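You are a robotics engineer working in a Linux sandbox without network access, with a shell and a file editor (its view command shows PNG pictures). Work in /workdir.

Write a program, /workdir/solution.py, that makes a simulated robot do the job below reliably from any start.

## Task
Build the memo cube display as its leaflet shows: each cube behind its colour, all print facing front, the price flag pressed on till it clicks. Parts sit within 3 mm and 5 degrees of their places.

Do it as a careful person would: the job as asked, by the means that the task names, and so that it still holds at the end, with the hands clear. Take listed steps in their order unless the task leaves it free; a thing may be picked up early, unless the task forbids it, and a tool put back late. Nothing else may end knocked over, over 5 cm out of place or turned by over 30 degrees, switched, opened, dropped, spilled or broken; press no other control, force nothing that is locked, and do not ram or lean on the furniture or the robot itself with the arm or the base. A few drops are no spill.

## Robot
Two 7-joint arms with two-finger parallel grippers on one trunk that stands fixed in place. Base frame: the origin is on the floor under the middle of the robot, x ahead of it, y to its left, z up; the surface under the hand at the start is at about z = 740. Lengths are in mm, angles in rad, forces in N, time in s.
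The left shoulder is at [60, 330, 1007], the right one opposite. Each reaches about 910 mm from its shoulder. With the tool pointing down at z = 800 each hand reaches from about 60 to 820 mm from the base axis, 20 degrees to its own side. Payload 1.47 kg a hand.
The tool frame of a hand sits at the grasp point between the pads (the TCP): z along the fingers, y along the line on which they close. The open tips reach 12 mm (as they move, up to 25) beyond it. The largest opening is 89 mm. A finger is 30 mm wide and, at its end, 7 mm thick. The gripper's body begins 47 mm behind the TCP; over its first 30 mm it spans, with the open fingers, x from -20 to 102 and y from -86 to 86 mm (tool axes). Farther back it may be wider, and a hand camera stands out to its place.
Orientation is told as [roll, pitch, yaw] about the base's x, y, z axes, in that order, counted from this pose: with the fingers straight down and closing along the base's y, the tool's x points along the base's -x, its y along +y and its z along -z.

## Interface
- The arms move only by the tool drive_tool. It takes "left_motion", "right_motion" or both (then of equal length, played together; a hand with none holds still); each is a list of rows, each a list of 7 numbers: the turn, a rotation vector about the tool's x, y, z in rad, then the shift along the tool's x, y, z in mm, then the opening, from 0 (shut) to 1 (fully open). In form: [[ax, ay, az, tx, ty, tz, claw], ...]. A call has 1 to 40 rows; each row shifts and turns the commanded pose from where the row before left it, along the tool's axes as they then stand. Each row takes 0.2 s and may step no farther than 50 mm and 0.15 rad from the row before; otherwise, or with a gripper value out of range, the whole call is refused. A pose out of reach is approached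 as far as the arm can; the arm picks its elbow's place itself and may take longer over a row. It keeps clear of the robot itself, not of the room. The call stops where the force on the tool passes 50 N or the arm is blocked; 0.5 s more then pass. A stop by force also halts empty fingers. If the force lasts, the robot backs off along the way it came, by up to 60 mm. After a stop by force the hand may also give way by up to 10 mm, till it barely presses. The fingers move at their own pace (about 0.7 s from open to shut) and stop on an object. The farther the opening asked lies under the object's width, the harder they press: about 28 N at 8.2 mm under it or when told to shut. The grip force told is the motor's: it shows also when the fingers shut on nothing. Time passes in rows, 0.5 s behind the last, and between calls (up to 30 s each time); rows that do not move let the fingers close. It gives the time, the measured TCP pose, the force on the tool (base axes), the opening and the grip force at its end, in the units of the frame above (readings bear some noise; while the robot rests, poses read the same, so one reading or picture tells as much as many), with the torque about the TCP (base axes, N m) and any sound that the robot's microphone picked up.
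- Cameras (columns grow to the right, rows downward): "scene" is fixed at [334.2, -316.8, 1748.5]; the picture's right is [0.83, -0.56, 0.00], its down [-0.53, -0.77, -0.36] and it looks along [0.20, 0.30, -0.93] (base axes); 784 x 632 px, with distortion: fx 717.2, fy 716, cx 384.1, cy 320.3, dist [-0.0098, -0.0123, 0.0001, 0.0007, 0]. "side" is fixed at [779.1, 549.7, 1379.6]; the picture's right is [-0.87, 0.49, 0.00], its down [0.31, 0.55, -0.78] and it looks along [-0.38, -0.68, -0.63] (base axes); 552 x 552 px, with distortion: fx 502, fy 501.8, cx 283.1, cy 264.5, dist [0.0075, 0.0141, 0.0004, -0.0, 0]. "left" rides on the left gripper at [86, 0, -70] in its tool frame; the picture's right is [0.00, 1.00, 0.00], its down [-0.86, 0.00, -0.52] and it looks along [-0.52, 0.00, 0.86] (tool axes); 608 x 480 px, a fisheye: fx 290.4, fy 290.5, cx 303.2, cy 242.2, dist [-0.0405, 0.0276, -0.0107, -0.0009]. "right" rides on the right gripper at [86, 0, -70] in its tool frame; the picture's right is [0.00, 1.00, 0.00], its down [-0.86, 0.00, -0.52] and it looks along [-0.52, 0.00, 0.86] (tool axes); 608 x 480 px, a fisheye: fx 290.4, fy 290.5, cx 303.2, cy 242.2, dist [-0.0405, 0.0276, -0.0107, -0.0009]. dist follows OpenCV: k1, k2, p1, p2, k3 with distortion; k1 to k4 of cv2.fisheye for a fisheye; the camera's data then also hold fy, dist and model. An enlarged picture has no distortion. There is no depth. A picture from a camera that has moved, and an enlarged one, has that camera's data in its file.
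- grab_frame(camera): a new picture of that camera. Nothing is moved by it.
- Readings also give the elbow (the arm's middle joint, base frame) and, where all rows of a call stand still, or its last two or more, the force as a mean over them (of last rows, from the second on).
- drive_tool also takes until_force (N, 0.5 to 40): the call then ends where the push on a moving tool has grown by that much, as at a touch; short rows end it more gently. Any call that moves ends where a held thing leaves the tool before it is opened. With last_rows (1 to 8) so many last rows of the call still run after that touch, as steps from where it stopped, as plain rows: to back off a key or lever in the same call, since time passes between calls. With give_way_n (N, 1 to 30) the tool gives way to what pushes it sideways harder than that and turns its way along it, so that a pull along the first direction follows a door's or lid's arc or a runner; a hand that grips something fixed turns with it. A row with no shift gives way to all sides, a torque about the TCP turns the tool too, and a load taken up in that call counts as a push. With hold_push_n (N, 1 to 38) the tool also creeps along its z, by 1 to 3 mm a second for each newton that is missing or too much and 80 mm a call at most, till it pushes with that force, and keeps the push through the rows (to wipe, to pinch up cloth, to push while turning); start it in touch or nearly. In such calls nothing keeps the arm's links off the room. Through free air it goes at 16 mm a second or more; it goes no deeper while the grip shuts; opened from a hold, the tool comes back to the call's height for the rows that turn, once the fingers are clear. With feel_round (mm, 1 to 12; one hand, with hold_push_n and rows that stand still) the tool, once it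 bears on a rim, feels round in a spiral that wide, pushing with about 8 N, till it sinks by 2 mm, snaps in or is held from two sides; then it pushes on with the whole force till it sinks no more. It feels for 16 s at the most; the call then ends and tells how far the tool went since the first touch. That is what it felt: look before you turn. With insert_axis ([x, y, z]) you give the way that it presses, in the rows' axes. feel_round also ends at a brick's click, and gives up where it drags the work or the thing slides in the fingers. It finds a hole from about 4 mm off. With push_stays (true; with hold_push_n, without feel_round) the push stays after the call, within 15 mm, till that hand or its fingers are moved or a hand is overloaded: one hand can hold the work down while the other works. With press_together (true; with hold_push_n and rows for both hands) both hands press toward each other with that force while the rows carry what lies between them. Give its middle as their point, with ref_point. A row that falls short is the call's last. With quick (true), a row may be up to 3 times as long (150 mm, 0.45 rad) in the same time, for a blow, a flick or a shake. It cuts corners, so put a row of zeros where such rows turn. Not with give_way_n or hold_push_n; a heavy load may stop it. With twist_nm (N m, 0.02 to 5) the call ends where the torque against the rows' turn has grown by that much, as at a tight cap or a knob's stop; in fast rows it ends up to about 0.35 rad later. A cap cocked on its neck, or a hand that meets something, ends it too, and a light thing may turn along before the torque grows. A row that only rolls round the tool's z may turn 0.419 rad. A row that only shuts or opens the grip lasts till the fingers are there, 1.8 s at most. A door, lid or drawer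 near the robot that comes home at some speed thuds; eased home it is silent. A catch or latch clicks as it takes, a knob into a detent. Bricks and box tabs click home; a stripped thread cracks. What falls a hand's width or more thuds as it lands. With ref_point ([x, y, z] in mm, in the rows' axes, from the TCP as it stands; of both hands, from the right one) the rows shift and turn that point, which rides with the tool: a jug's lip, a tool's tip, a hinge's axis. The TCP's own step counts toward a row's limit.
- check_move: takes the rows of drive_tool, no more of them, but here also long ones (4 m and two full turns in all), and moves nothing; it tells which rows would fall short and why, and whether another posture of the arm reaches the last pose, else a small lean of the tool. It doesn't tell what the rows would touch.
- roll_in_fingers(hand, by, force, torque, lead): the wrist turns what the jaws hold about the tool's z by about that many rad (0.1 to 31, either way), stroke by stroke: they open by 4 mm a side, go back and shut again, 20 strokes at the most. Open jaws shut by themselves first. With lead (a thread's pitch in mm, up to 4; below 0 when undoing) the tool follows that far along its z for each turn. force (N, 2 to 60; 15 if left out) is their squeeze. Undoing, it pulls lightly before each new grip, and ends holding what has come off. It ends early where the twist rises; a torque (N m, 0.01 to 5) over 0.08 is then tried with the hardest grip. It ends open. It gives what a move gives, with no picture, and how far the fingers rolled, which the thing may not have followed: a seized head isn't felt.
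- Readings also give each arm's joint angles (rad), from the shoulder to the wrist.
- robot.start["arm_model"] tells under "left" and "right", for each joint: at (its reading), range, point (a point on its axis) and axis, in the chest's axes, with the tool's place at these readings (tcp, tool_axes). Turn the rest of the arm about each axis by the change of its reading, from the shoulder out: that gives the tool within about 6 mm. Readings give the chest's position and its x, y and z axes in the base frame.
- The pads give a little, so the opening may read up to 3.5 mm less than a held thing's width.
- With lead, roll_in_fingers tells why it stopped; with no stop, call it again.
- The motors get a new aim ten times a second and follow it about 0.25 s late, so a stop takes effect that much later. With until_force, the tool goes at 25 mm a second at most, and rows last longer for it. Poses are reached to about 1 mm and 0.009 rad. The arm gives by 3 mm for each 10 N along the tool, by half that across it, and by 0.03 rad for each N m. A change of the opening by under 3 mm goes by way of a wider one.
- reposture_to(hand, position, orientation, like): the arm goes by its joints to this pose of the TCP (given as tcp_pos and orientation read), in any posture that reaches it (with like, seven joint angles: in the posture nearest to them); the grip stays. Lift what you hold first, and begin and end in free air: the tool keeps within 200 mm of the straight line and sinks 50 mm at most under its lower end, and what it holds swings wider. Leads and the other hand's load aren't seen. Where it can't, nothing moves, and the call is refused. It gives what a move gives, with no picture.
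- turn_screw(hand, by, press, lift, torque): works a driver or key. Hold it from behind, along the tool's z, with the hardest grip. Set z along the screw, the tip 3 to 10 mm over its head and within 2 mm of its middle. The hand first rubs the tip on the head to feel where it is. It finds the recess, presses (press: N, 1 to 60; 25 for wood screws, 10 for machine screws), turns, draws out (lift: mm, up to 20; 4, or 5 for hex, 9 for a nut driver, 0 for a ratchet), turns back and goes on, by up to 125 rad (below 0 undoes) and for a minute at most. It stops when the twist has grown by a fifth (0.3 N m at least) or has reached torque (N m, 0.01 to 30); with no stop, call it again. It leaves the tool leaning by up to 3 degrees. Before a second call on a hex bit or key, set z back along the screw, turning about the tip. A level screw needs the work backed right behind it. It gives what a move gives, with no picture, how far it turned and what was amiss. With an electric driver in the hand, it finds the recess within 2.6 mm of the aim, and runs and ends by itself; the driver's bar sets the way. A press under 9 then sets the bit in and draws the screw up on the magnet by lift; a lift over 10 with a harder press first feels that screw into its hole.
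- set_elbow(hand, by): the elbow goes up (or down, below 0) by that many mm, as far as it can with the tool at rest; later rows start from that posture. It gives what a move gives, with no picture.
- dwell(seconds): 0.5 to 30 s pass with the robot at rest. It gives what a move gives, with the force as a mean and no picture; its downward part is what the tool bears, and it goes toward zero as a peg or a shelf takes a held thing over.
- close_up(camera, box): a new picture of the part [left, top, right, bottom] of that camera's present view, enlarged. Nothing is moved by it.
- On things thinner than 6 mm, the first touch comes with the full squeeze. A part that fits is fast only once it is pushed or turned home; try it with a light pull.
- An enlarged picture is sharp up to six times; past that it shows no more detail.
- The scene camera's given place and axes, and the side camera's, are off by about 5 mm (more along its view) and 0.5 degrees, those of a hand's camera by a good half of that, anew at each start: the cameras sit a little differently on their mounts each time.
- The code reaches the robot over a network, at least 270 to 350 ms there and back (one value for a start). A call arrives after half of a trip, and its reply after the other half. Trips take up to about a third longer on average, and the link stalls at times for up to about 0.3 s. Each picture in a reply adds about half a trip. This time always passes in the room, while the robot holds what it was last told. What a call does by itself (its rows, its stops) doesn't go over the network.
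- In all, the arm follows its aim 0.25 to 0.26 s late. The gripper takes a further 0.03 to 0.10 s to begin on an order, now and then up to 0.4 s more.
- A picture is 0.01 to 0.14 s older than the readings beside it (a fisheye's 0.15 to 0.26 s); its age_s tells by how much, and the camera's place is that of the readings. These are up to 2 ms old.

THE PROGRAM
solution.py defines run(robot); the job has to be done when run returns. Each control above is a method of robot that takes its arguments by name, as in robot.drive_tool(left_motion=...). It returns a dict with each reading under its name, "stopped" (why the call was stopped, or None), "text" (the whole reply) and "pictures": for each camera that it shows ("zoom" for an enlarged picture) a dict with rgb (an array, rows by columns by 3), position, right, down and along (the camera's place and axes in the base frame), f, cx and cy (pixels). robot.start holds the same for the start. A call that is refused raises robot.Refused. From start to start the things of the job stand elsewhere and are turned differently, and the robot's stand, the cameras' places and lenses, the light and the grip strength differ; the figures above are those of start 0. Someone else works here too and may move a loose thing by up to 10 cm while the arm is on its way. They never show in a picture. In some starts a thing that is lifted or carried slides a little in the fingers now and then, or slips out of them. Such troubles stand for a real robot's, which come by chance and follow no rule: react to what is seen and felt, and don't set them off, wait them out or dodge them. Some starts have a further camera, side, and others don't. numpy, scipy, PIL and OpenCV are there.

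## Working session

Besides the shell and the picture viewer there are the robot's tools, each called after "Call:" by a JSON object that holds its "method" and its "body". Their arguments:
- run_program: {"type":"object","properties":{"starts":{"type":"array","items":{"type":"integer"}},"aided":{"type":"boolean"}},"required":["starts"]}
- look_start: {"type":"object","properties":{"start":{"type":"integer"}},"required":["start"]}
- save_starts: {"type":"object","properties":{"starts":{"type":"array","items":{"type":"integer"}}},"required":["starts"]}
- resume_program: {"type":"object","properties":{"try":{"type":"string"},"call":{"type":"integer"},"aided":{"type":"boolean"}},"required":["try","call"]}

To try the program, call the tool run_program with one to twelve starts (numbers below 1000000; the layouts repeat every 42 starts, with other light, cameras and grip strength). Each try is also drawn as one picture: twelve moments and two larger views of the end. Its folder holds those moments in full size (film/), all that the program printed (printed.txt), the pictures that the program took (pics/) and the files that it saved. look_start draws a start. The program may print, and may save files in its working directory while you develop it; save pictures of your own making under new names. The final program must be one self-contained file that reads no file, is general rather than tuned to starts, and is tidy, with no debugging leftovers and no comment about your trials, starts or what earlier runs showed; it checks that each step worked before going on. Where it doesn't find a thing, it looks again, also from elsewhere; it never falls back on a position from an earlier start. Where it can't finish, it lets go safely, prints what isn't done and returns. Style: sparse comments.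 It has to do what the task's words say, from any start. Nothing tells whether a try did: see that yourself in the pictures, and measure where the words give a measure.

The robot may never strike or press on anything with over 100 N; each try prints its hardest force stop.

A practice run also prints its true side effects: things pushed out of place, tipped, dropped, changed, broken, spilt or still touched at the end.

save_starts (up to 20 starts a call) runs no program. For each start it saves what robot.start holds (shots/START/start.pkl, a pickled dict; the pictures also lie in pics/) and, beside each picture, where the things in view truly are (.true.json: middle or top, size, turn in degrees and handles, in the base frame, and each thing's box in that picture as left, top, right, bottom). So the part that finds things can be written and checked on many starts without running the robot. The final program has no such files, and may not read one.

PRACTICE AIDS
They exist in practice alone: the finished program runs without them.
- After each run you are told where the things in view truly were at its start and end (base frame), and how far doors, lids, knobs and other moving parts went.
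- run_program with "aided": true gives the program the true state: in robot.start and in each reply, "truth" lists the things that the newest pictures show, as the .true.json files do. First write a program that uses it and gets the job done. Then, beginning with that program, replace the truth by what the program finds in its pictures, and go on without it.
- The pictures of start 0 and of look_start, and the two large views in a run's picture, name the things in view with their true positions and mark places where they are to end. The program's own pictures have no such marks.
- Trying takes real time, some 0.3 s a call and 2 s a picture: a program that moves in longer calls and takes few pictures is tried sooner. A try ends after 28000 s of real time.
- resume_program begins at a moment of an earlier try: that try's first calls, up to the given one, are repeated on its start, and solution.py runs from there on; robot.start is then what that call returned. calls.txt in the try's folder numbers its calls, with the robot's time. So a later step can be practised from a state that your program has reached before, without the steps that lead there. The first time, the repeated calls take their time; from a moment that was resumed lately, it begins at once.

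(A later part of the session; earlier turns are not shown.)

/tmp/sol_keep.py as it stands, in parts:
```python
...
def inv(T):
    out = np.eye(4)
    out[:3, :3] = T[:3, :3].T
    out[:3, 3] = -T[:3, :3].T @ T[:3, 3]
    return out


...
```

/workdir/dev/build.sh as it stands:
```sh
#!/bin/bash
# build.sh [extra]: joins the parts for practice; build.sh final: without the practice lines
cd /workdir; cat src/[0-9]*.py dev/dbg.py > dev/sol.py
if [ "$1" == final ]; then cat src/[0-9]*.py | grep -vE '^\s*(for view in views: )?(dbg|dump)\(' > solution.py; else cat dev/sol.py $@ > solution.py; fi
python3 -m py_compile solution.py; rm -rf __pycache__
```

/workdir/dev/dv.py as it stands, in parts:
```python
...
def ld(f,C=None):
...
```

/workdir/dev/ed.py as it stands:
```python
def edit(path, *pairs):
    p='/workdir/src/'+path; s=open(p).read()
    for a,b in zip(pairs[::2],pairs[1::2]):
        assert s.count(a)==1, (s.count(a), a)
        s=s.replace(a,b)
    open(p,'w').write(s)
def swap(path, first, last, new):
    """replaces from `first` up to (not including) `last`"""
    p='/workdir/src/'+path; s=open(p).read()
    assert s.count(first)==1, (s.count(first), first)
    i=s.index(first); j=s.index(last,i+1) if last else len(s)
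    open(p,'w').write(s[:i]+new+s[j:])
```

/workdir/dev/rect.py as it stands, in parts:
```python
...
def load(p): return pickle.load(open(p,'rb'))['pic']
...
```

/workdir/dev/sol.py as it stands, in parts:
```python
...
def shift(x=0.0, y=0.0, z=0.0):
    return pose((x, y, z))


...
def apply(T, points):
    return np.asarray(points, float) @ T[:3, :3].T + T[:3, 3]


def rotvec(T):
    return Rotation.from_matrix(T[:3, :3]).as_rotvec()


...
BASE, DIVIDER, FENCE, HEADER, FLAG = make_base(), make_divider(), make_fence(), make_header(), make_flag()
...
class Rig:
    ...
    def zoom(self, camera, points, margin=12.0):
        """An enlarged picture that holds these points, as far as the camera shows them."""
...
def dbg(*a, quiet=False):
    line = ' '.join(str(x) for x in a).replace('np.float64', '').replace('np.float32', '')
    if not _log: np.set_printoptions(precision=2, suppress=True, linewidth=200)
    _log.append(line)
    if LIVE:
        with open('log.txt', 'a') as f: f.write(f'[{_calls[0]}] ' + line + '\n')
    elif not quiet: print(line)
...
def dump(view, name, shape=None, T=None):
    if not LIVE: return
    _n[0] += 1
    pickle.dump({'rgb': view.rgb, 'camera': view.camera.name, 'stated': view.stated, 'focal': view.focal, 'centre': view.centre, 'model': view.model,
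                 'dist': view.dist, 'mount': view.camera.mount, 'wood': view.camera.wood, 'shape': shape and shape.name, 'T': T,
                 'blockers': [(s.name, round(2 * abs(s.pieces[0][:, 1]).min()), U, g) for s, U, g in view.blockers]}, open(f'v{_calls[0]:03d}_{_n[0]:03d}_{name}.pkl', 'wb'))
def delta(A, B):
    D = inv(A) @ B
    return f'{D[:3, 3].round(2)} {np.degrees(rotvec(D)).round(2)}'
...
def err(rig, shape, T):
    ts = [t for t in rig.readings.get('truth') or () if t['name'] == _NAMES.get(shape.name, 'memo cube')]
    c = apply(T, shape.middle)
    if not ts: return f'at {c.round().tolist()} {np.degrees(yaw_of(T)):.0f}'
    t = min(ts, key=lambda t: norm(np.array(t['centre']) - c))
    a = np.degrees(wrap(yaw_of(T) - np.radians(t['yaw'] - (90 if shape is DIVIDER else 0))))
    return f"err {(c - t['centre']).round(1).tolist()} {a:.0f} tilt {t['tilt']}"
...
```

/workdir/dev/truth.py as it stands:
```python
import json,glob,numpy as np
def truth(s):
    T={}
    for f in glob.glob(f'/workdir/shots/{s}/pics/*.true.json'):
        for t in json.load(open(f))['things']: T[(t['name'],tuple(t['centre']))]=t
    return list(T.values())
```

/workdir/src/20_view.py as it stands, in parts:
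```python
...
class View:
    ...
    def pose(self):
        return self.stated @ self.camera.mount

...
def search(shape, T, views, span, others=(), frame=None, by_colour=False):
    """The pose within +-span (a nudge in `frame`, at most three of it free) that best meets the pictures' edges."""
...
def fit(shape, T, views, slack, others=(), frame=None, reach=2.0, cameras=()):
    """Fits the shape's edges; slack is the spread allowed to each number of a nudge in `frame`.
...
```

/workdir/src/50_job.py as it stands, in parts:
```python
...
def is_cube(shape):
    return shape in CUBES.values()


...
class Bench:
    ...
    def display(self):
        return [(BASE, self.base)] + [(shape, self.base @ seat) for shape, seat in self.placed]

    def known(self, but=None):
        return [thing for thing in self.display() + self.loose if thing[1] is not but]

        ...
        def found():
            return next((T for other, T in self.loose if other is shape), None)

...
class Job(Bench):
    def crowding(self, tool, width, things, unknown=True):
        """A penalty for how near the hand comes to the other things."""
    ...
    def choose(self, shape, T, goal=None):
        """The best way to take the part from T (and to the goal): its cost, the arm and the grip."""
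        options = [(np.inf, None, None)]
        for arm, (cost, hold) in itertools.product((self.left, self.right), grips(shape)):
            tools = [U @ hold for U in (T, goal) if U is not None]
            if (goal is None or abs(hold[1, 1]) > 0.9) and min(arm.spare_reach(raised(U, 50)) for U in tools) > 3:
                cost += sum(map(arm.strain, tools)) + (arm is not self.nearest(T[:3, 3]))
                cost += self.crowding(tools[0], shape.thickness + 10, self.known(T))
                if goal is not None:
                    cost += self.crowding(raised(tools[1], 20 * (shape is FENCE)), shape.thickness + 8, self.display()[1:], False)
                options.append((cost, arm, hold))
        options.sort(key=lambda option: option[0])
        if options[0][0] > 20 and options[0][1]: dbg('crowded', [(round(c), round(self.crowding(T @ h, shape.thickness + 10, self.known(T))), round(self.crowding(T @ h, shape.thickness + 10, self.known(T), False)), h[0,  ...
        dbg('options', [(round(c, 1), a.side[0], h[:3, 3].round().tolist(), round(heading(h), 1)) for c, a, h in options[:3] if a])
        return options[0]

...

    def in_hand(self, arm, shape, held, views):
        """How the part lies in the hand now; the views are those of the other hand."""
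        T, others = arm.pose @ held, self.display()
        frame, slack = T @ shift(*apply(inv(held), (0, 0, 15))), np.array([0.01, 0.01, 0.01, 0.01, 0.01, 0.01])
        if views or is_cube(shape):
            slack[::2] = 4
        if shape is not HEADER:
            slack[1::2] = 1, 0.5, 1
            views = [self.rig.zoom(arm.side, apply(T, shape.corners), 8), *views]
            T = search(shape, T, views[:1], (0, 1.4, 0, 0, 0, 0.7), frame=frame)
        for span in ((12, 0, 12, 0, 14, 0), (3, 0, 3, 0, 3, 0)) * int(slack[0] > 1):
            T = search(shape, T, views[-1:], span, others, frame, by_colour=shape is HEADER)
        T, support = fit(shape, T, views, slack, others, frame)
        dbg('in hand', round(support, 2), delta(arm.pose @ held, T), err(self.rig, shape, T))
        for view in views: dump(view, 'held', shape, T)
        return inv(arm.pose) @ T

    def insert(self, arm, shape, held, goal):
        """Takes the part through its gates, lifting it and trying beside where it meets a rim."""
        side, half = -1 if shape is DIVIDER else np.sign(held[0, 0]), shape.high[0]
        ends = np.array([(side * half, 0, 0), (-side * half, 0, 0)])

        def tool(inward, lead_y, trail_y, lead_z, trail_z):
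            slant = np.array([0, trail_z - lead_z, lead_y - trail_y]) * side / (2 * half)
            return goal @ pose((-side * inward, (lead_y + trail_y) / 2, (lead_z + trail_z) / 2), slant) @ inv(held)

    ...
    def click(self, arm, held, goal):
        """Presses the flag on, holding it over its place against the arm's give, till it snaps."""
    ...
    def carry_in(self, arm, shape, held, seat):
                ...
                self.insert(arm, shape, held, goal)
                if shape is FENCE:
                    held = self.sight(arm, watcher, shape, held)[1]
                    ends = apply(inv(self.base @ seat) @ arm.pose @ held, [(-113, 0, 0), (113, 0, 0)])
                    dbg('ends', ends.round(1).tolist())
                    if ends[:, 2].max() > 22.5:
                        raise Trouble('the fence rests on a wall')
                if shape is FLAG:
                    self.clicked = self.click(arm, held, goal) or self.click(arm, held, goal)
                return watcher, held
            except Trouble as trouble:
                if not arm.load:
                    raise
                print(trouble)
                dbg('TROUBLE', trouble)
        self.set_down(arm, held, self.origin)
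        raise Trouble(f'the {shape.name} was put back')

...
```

View /workdir/out/a.png

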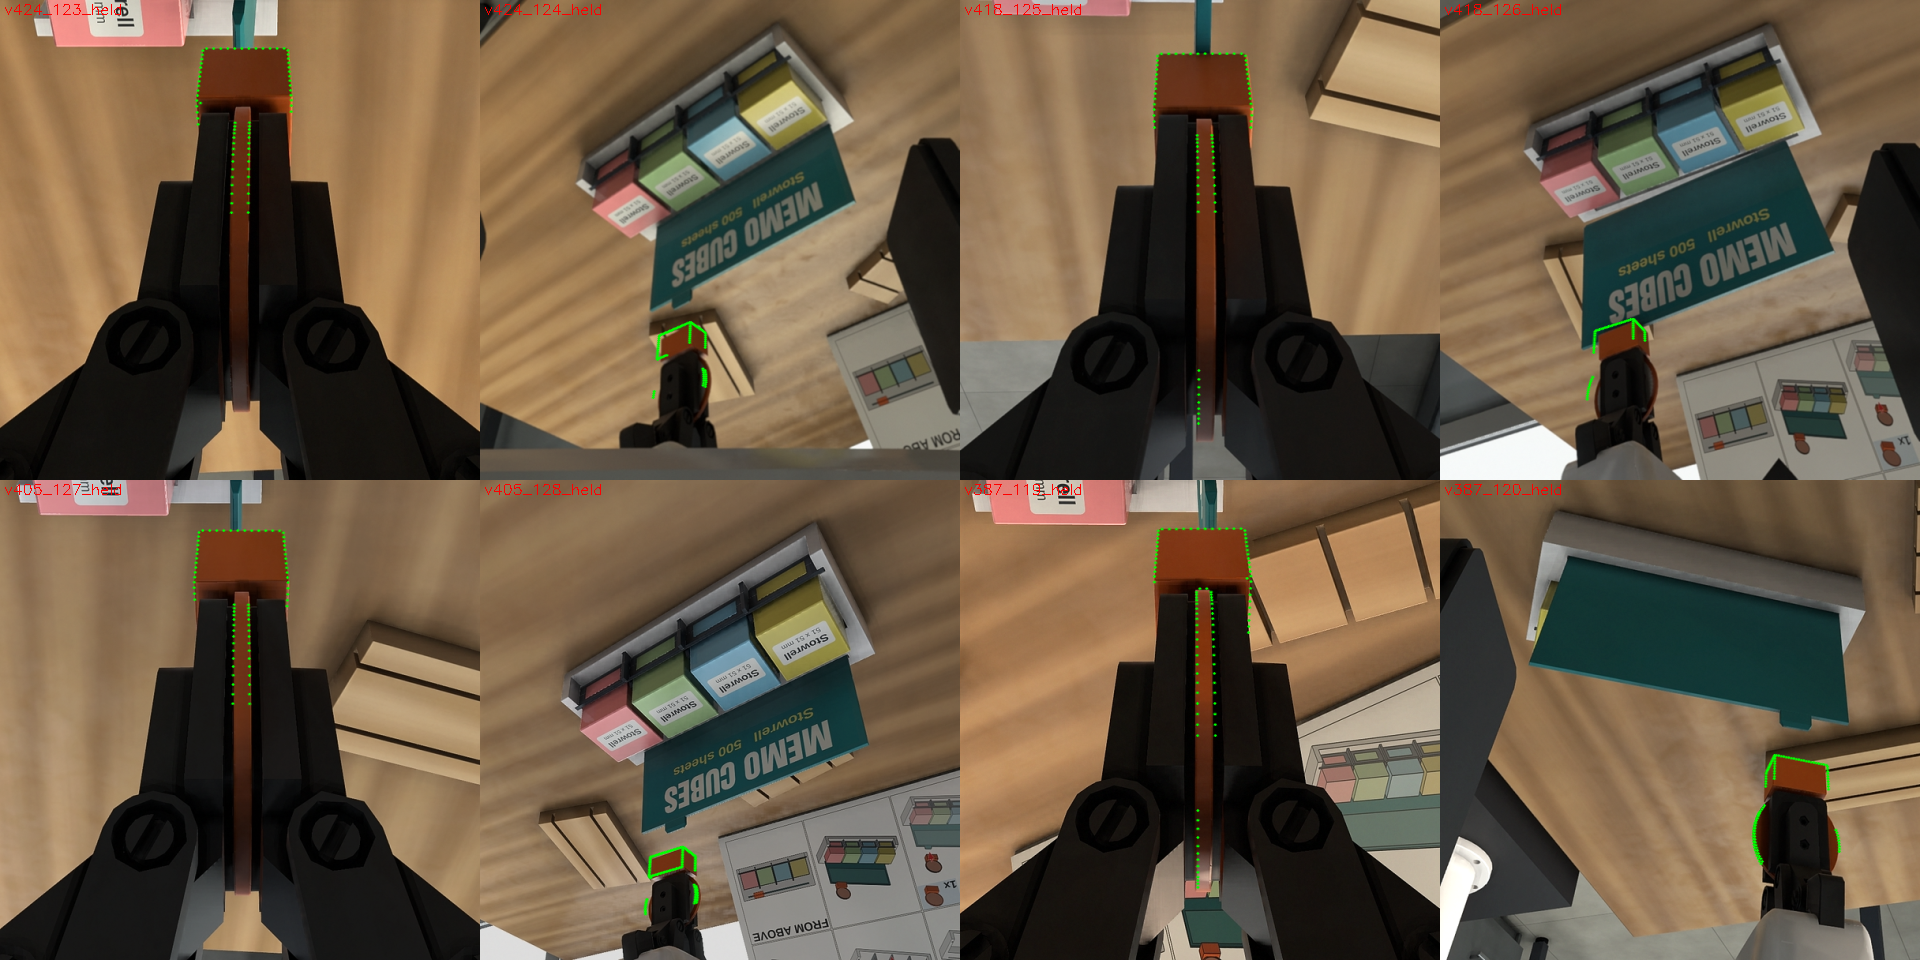

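```bash
cd /workdir/dev && cat > t9.py <<'E'
from dv import *
import re
for run in sorted(glob.glob('/workdir/runs/01[79]_start*')):
    part=None
    for l in open(run+'/log.txt'):
        m=re.search(r'==== (.*) \d+',l)
        if m: part=m.group(1)
        m=re.search(r'\[(\d+)\] in hand (\S+) \[(.*?)\] \[(.*?)\] (.*)',l)
        if m and part=='flag':
            fs=sorted(glob.glob(f'{run}/v{int(m.group(1)):03d}_*held.pkl'))
            vs=[ld(f) for f in fs]; T=pickle.load(open(fs[0],'rb'))['T']
            T0=T@inv(pose(np.array(m.group(3).split(),float),np.radians(np.array(m.group(4).split(),float))))
            out=[]
            for dx,dz,ry in ((0,0,0),(1,-4,0),(-1,-8,0.05),(0,-3,-0.08)):
                frame=T0@shift(0,0,30); U=frame@pose((dx,0,dz),(0,ry,0))@shift(z=-30); frame=U@shift(0,0,30)
                U=search(FLAG,U,vs[:1],(0,1.4,0,0,0,.7),frame=frame)
                for span in ((12,0,12,0,14,0),(3,0,3,0,3,0)): U=search(FLAG,U,vs[:1],span,[],frame)
                U,s=fit(FLAG,U,vs[:1],(4,1,4,.5,4,1),[],frame)
                D=inv(T0)@U
                out.append(f'{D[:3,3].round(1)} {np.degrees(rotvec(D))[1]:.1f} {s:.2f} |')
            print(run.split('/')[-1],*out,m.group(5)); break
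E
python3 t9.py
```

```text
017_start0 [ 0.2 -0.5 -1.7] 0.6 1.00 | [ 0.2 -0.5 -1.8] 0.7 1.00 | [ 0.2 -0.5 -1.8] 0.7 1.00 | [ 0.2 -0.5 -1.8] 0.7 1.00 | err [0.4, 1.2, -0.8] 0 tilt 0
017_start1 [ 0.1 -0.5  0.2] 0.3 1.00 | [ 0.1 -0.5  0.2] 0.3 1.00 | [ 0.1 -0.5  0.2] 0.2 1.00 | [ 0.1 -0.5  0.2] 0.3 1.00 | err [0.5, -0.0, 0.1] -0 tilt 0
017_start2 [-2.1 -0.2 -1.6] 1.7 1.00 | [-2.1 -0.2 -1.7] 1.3 1.00 | [-2.1 -0.2 -1.6] 1.8 1.00 | [-2.1 -0.2 -1.7] 1.1 1.00 | err [0.7, 2.1, -1.5] 0 tilt 1
017_start22 [-0.2 -0.6  0.9] 1.0 0.98 | [-0.2 -0.6  0.9] 1.0 0.98 | [-0.2 -0.6  0.9] 1.0 0.98 | [-0.2 -0.6  0.9] 1.0 0.98 | err [0.3, -0.4, 1.1] -0 tilt 0
017_start31 [ 0.9 -0.4 -0.7] -0.3 0.99 | [ 0.9 -0.4 -0.6] -0.3 1.00 | [-0.  -0.4 -5. ] 2.3 0.73 | [ 0.8 -0.4 -0.6] -0.4 1.00 | err [0.6, -0.8, 0.2] -0 tilt 0
017_start38 [0.2 0.  1.4] 1.3 0.94 | [-0.1  0.1  0.9] 1.1 0.99 | [-0.1  0.1  0.9] 1.1 0.99 | [0.2 0.  1.3] 1.3 0.97 | err [-0.1, 0.2, 0.9] -0 tilt 0
017_start5 [ 1.5  0.5 -2.1] -0.4 0.99 | [ 1.5  0.5 -2.1] -0.4 0.99 | [ 1.5  0.5 -2.1] -0.4 0.99 | [ 1.5  0.5 -2.1] -0.4 0.99 | err [1.9, -2.3, -3.7] -0 tilt 0
017_start7 [-0.8 -0.2 -0.9] 0.4 0.96 | [-0.8 -0.2 -0.9] 0.4 0.96 | [-0.8 -0.2 -0.9] 0.4 0.97 | [-0.8 -0.2 -0.9] 0.3 0.96 | err [1.0, 0.2, 0.7] -0 tilt 1
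019_start10 [ 1.1 -0.5 -0.5] -0.4 0.99 | [ 1.1 -0.5 -0.6] -0.4 1.00 | [ 1.1 -0.5 -0.6] -0.4 1.00 | [ 1.1 -0.5 -0.5] -0.5 0.99 | err [-0.6, -3.5, -2.2] -0 tilt 1
019_start12 [ 0.6  0.7 -1.3] -0.1 1.00 | [ 0.6  0.7 -1.3] -0.1 1.00 | [ 0.7  0.7 -1.4] -0.0 1.00 | [ 0.6  0.7 -1.3] -0.1 1.00 | err [0.6, 0.4, 0.2] -0 tilt 1
019_start14 [ 0.9 -0.4  1.1] 0.7 1.00 | [ 0.7 -0.3  0.8] 0.6 1.00 | [ 0.7 -0.3  0.8] 0.6 1.00 | [ 0.8 -0.3  0.9] 0.7 1.00 | err [0.5, -0.2, 0.5] -1 tilt 0
019_start15 [ 2.5 -0.1 -2. ] -2.9 0.97 | [ 2.5 -0.1 -2. ] -2.9 0.98 | [ 2.5 -0.1 -2. ] -2.9 0.98 | [ 2.5 -0.1 -2. ] -2.9 0.97 | err [-0.1, -3.0, -2.7] -1 tilt 0
019_start23 [ 2.2 -0.1 -1.1] -2.3 1.00 | [ 2.2 -0.1 -1.1] -2.2 1.00 | [ 2.1 -0.  -1. ] -1.5 1.00 | [ 1.9 -0.  -0.9] -0.6 0.97 | err [0.1, -2.8, -2.3] -0 tilt 0
019_start37 [-1.   0.3 -0.7] 0.1 1.00 | [-1.   0.3 -0.7] 0.1 1.00 | [-1.   0.3 -0.7] 0.1 1.00 | [-1.   0.4 -0.8] 0.1 1.00 | err [-0.1, -0.5, 0.8] 1 tilt 0
019_start4 [-0.8 -0.6 -1.2] -0.1 1.00 | [-0.8 -0.6 -1.2] -0.1 1.00 | [-0.8 -0.6 -1.2] -0.1 1.00 | [-0.9 -0.6 -1.2] -0.1 1.00 | err [0.4, 0.9, 0.0] -0 tilt 0
019_start6 [ 0.7  0.1 -1.1] -0.5 1.00 | [ 0.7  0.1 -1.2] -0.4 1.00 | [ 0.7  0.1 -1.2] -0.4 1.00 | [ 0.7  0.1 -1.2] -0.5 1.00 | err [-0.1, -1.1, -1.8] -0 tilt 1
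019_start8 [-0.9  0.4  0.6] 0.8 1.00 | [-0.9  0.4  0.6] 0.8 1.00 | [-0.9  0.4  0.6] 0.8 1.00 | [-0.9  0.4  0.6] 0.8 1.00 | err [-0.1, 0.3, 0.9] -0 tilt 0
```

```bash
cd /workdir/dev && sed -i 's/for span in ((12,0,12,0,14,0),(3,0,3,0,3,0))/for span in ((0,0,12,0,14,0),(0,0,3,0,3,0))/; s/(4,1,4,.5,4,1)/(.15,1,4,.5,1,1)/; s/((0,0,0),(1,-4,0),(-1,-8,0.05),(0,-3,-0.08))/((0,0,0),(0,4,0),(0,8,0.05),(0,3,-0.08))/' t9.py && python3 t9.py
```

```text
017_start0 [-0.1 -0.4 -1.1] 0.3 0.99 | [-0.1 -0.4 -1.1] 0.3 0.99 | [-0.4 -0.4 -0.6] 0.1 1.00 | [ 0.1 -0.5 -1.6] 0.6 1.00 | err [0.4, 1.2, -0.8] 0 tilt 0
017_start1 [-0.  -0.5 -0.1] 0.1 1.00 | [-0.  -0.5 -0.1] 0.1 1.00 | [-0.2 -0.5 -0.4] 0.1 1.00 | [ 0.2 -0.5  0.1] 0.1 1.00 | err [0.5, -0.0, 0.1] -0 tilt 0
017_start2 [-0.7  0.   0.5] 1.1 0.98 | [-0.4  0.   0.8] 0.4 1.00 | [-2.2 -0.2 -1.4] 3.1 0.95 | [-0.3  0.1  1. ] 0.6 1.00 | err [0.7, 2.1, -1.5] 0 tilt 1
017_start22 [-0.2 -0.6  0.6] 0.6 1.00 | [-0.2 -0.6  0.6] 0.5 1.00 | [-0.2 -0.6  0.4] 0.0 0.98 | [-0.2 -0.6  0.7] 0.8 1.00 | err [0.3, -0.4, 1.1] -0 tilt 0
017_start31 [-0.3 -0.4 -4. ] 0.6 0.72 | [ 0.4 -0.4  0.1] -0.6 1.00 | [ 0.3 -0.4  0.5] -1.1 1.00 | [ 2.3 -0.4 -2.1] -4.0 0.87 | err [0.6, -0.8, 0.2] -0 tilt 0
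017_start38 [-0.5  0.1  0.2] 1.0 1.00 | [-0.4  0.1  0.1] 0.7 1.00 | [-0.7  0.2 -0.4] 0.6 1.00 | [-0.3  0.1  0.5] 0.9 1.00 | err [-0.1, 0.2, 0.9] -0 tilt 0
017_start5 [ 0.7  0.4 -0.5] -1.1 0.99 | [ 0.7  0.4 -0.5] -1.1 0.99 | [ 0.4  0.4 -0. ] -1.3 0.99 | [ 1.   0.4 -0.8] -1.4 0.99 | err [1.9, -2.3, -3.7] -0 tilt 0
017_start7 [-0.4 -0.2 -0.2] 0.6 0.95 | [-0.5 -0.2 -0.2] 0.7 0.95 | [-0.6 -0.2 -0.5] 0.6 0.95 | [-0.3 -0.2  0.1] 0.8 0.95 | err [1.0, 0.2, 0.7] -0 tilt 1
019_start10 [ 0.4 -0.4  0.6] -0.7 1.00 | [ 0.5 -0.4  0.5] -0.7 1.00 | [ 0.3 -0.4  0.9] -0.8 1.00 | [ 0.7 -0.4  0.3] -0.7 1.00 | err [-0.6, -3.5, -2.2] -0 tilt 1
019_start12 [ 0.3  0.7 -0.7] -0.6 1.00 | [ 0.2  0.7 -0.6] -0.3 1.00 | [ 0.   0.7 -0.2] -0.4 1.00 | [ 1.4  0.7 -1.9] -2.3 0.98 | err [0.6, 0.4, 0.2] -0 tilt 1
019_start14 [ 0.1 -0.3 -0.4] 0.1 1.00 | [ 0.1 -0.3 -0.4] 0.0 1.00 | [-0.1 -0.3 -0.8] -0.2 1.00 | [ 0.3 -0.3 -0.1] 0.0 1.00 | err [0.5, -0.2, 0.5] -1 tilt 0
019_start15 [0.9 0.1 0.3] -1.4 0.96 | [0.9 0.1 0.3] -1.5 0.97 | [0.6 0.2 0.7] -1.6 0.97 | [ 2.4 -0.1 -1.6] -3.7 0.97 | err [-0.1, -3.0, -2.7] -1 tilt 0
019_start23 [0.9 0.1 0.9] -1.3 0.96 | [0.9 0.1 0.9] -1.4 0.97 | [0.5 0.1 1.4] -1.3 0.98 | [ 2.9 -0.  -1.5] -4.9 0.88 | err [0.1, -2.8, -2.3] -0 tilt 0
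019_start37 [-0.4  0.3 -0.1] 0.6 1.00 | [-0.5  0.3 -0.1] 1.0 1.00 | [-3.8  0.4  0.8] 6.8 0.81 | [-0.3  0.3  0. ] 1.0 1.00 | err [-0.1, -0.5, 0.8] 1 tilt 0
019_start4 [-0.3 -0.5 -0.1] 0.3 1.00 | [-0.3 -0.5 -0.1] 0.3 1.00 | [-0.5 -0.5 -0.4] 0.3 0.98 | [-0.2 -0.5  0.2] 0.5 1.00 | err [0.4, 0.9, 0.0] -0 tilt 0
019_start6 [ 0.5  0.  -0.7] -1.0 1.00 | [ 0.6  0.  -0.7] -1.0 1.00 | [ 0.2  0.1 -0.2] -1.1 1.00 | [ 0.6  0.1 -1. ] -0.7 1.00 | err [-0.1, -1.1, -1.8] -0 tilt 1
019_start8 [-0.6  0.4  1. ] 1.1 0.99 | [-0.5  0.4  1. ] 0.9 0.99 | [-0.8  0.4  0.7] 0.9 1.00 | [-0.5  0.4  1.2] 1.1 0.99 | err [-0.1, 0.3, 0.9] -0 tilt 0
```

```bash
cd /workdir/dev && python3 - <<'E'
from ed import *
swap('50_job.py','    def in_hand(','    def insert(','''    def in_hand(self, arm, shape, held, views):
        """How the part lies in the hand now; the views are those of the other hand."""
        T, others, slack = arm.pose @ held, self.display(), np.full(6, 0.01)
        frame, views = T @ shift(*apply(inv(held), (0, 0, 15))), [] if shape is FLAG else views
        if shape is FLAG:
            slack[::2] = 0.15, 4, 1
        elif views or is_cube(shape):
            slack[::2] = 4
        if shape is not HEADER:
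            slack[1::2] = 1, 0.5, 1
            views = [self.rig.zoom(arm.side, apply(T, shape.corners), 8), *views]
            T = search(shape, T, views[:1], (0, 1.4, 0, 0, 0, 0.7), frame=frame)
        slid = T
        for span in ((12, 0, 12, 0, 14, 0), (3, 0, 3, 0, 3, 0)):
            slid = search(shape, slid, views[-1:], np.multiply(span, slack > 0.2), others, frame, shape is HEADER)
        T, support = max((fit(shape, U, views, slack, others, frame) for U in (T, slid)), key=lambda found: found[1])
        dbg('in hand', round(support, 2), delta(arm.pose @ held, T), err(self.rig, shape, T))
        for view in views: dump(view, 'held', shape, T)
        return inv(arm.pose) @ T

''')
edit('50_job.py',"""        if options[0][0] > 20 and options[0][1]: dbg('crowded', [(round(c), round(self.crowding(T @ h, shape.thickness + 10, self.known(T))), round(self.crowding(T @ h, shape.thickness + 10, self.known(T), False)), h[0, 3].round()) for c, a, h in options[:8] if a])
""","")
edit('50_job.py',"""                    self.clicked = self.click(arm, held, goal) or self.click(arm, held, goal)
""","""                    self.clicked = self.click(arm, held, goal) or self.click(arm, held, goal)
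                    dbg('clicked', self.clicked)
""")
E
cd .. && dev/build.sh
```

```text
(no output)
```

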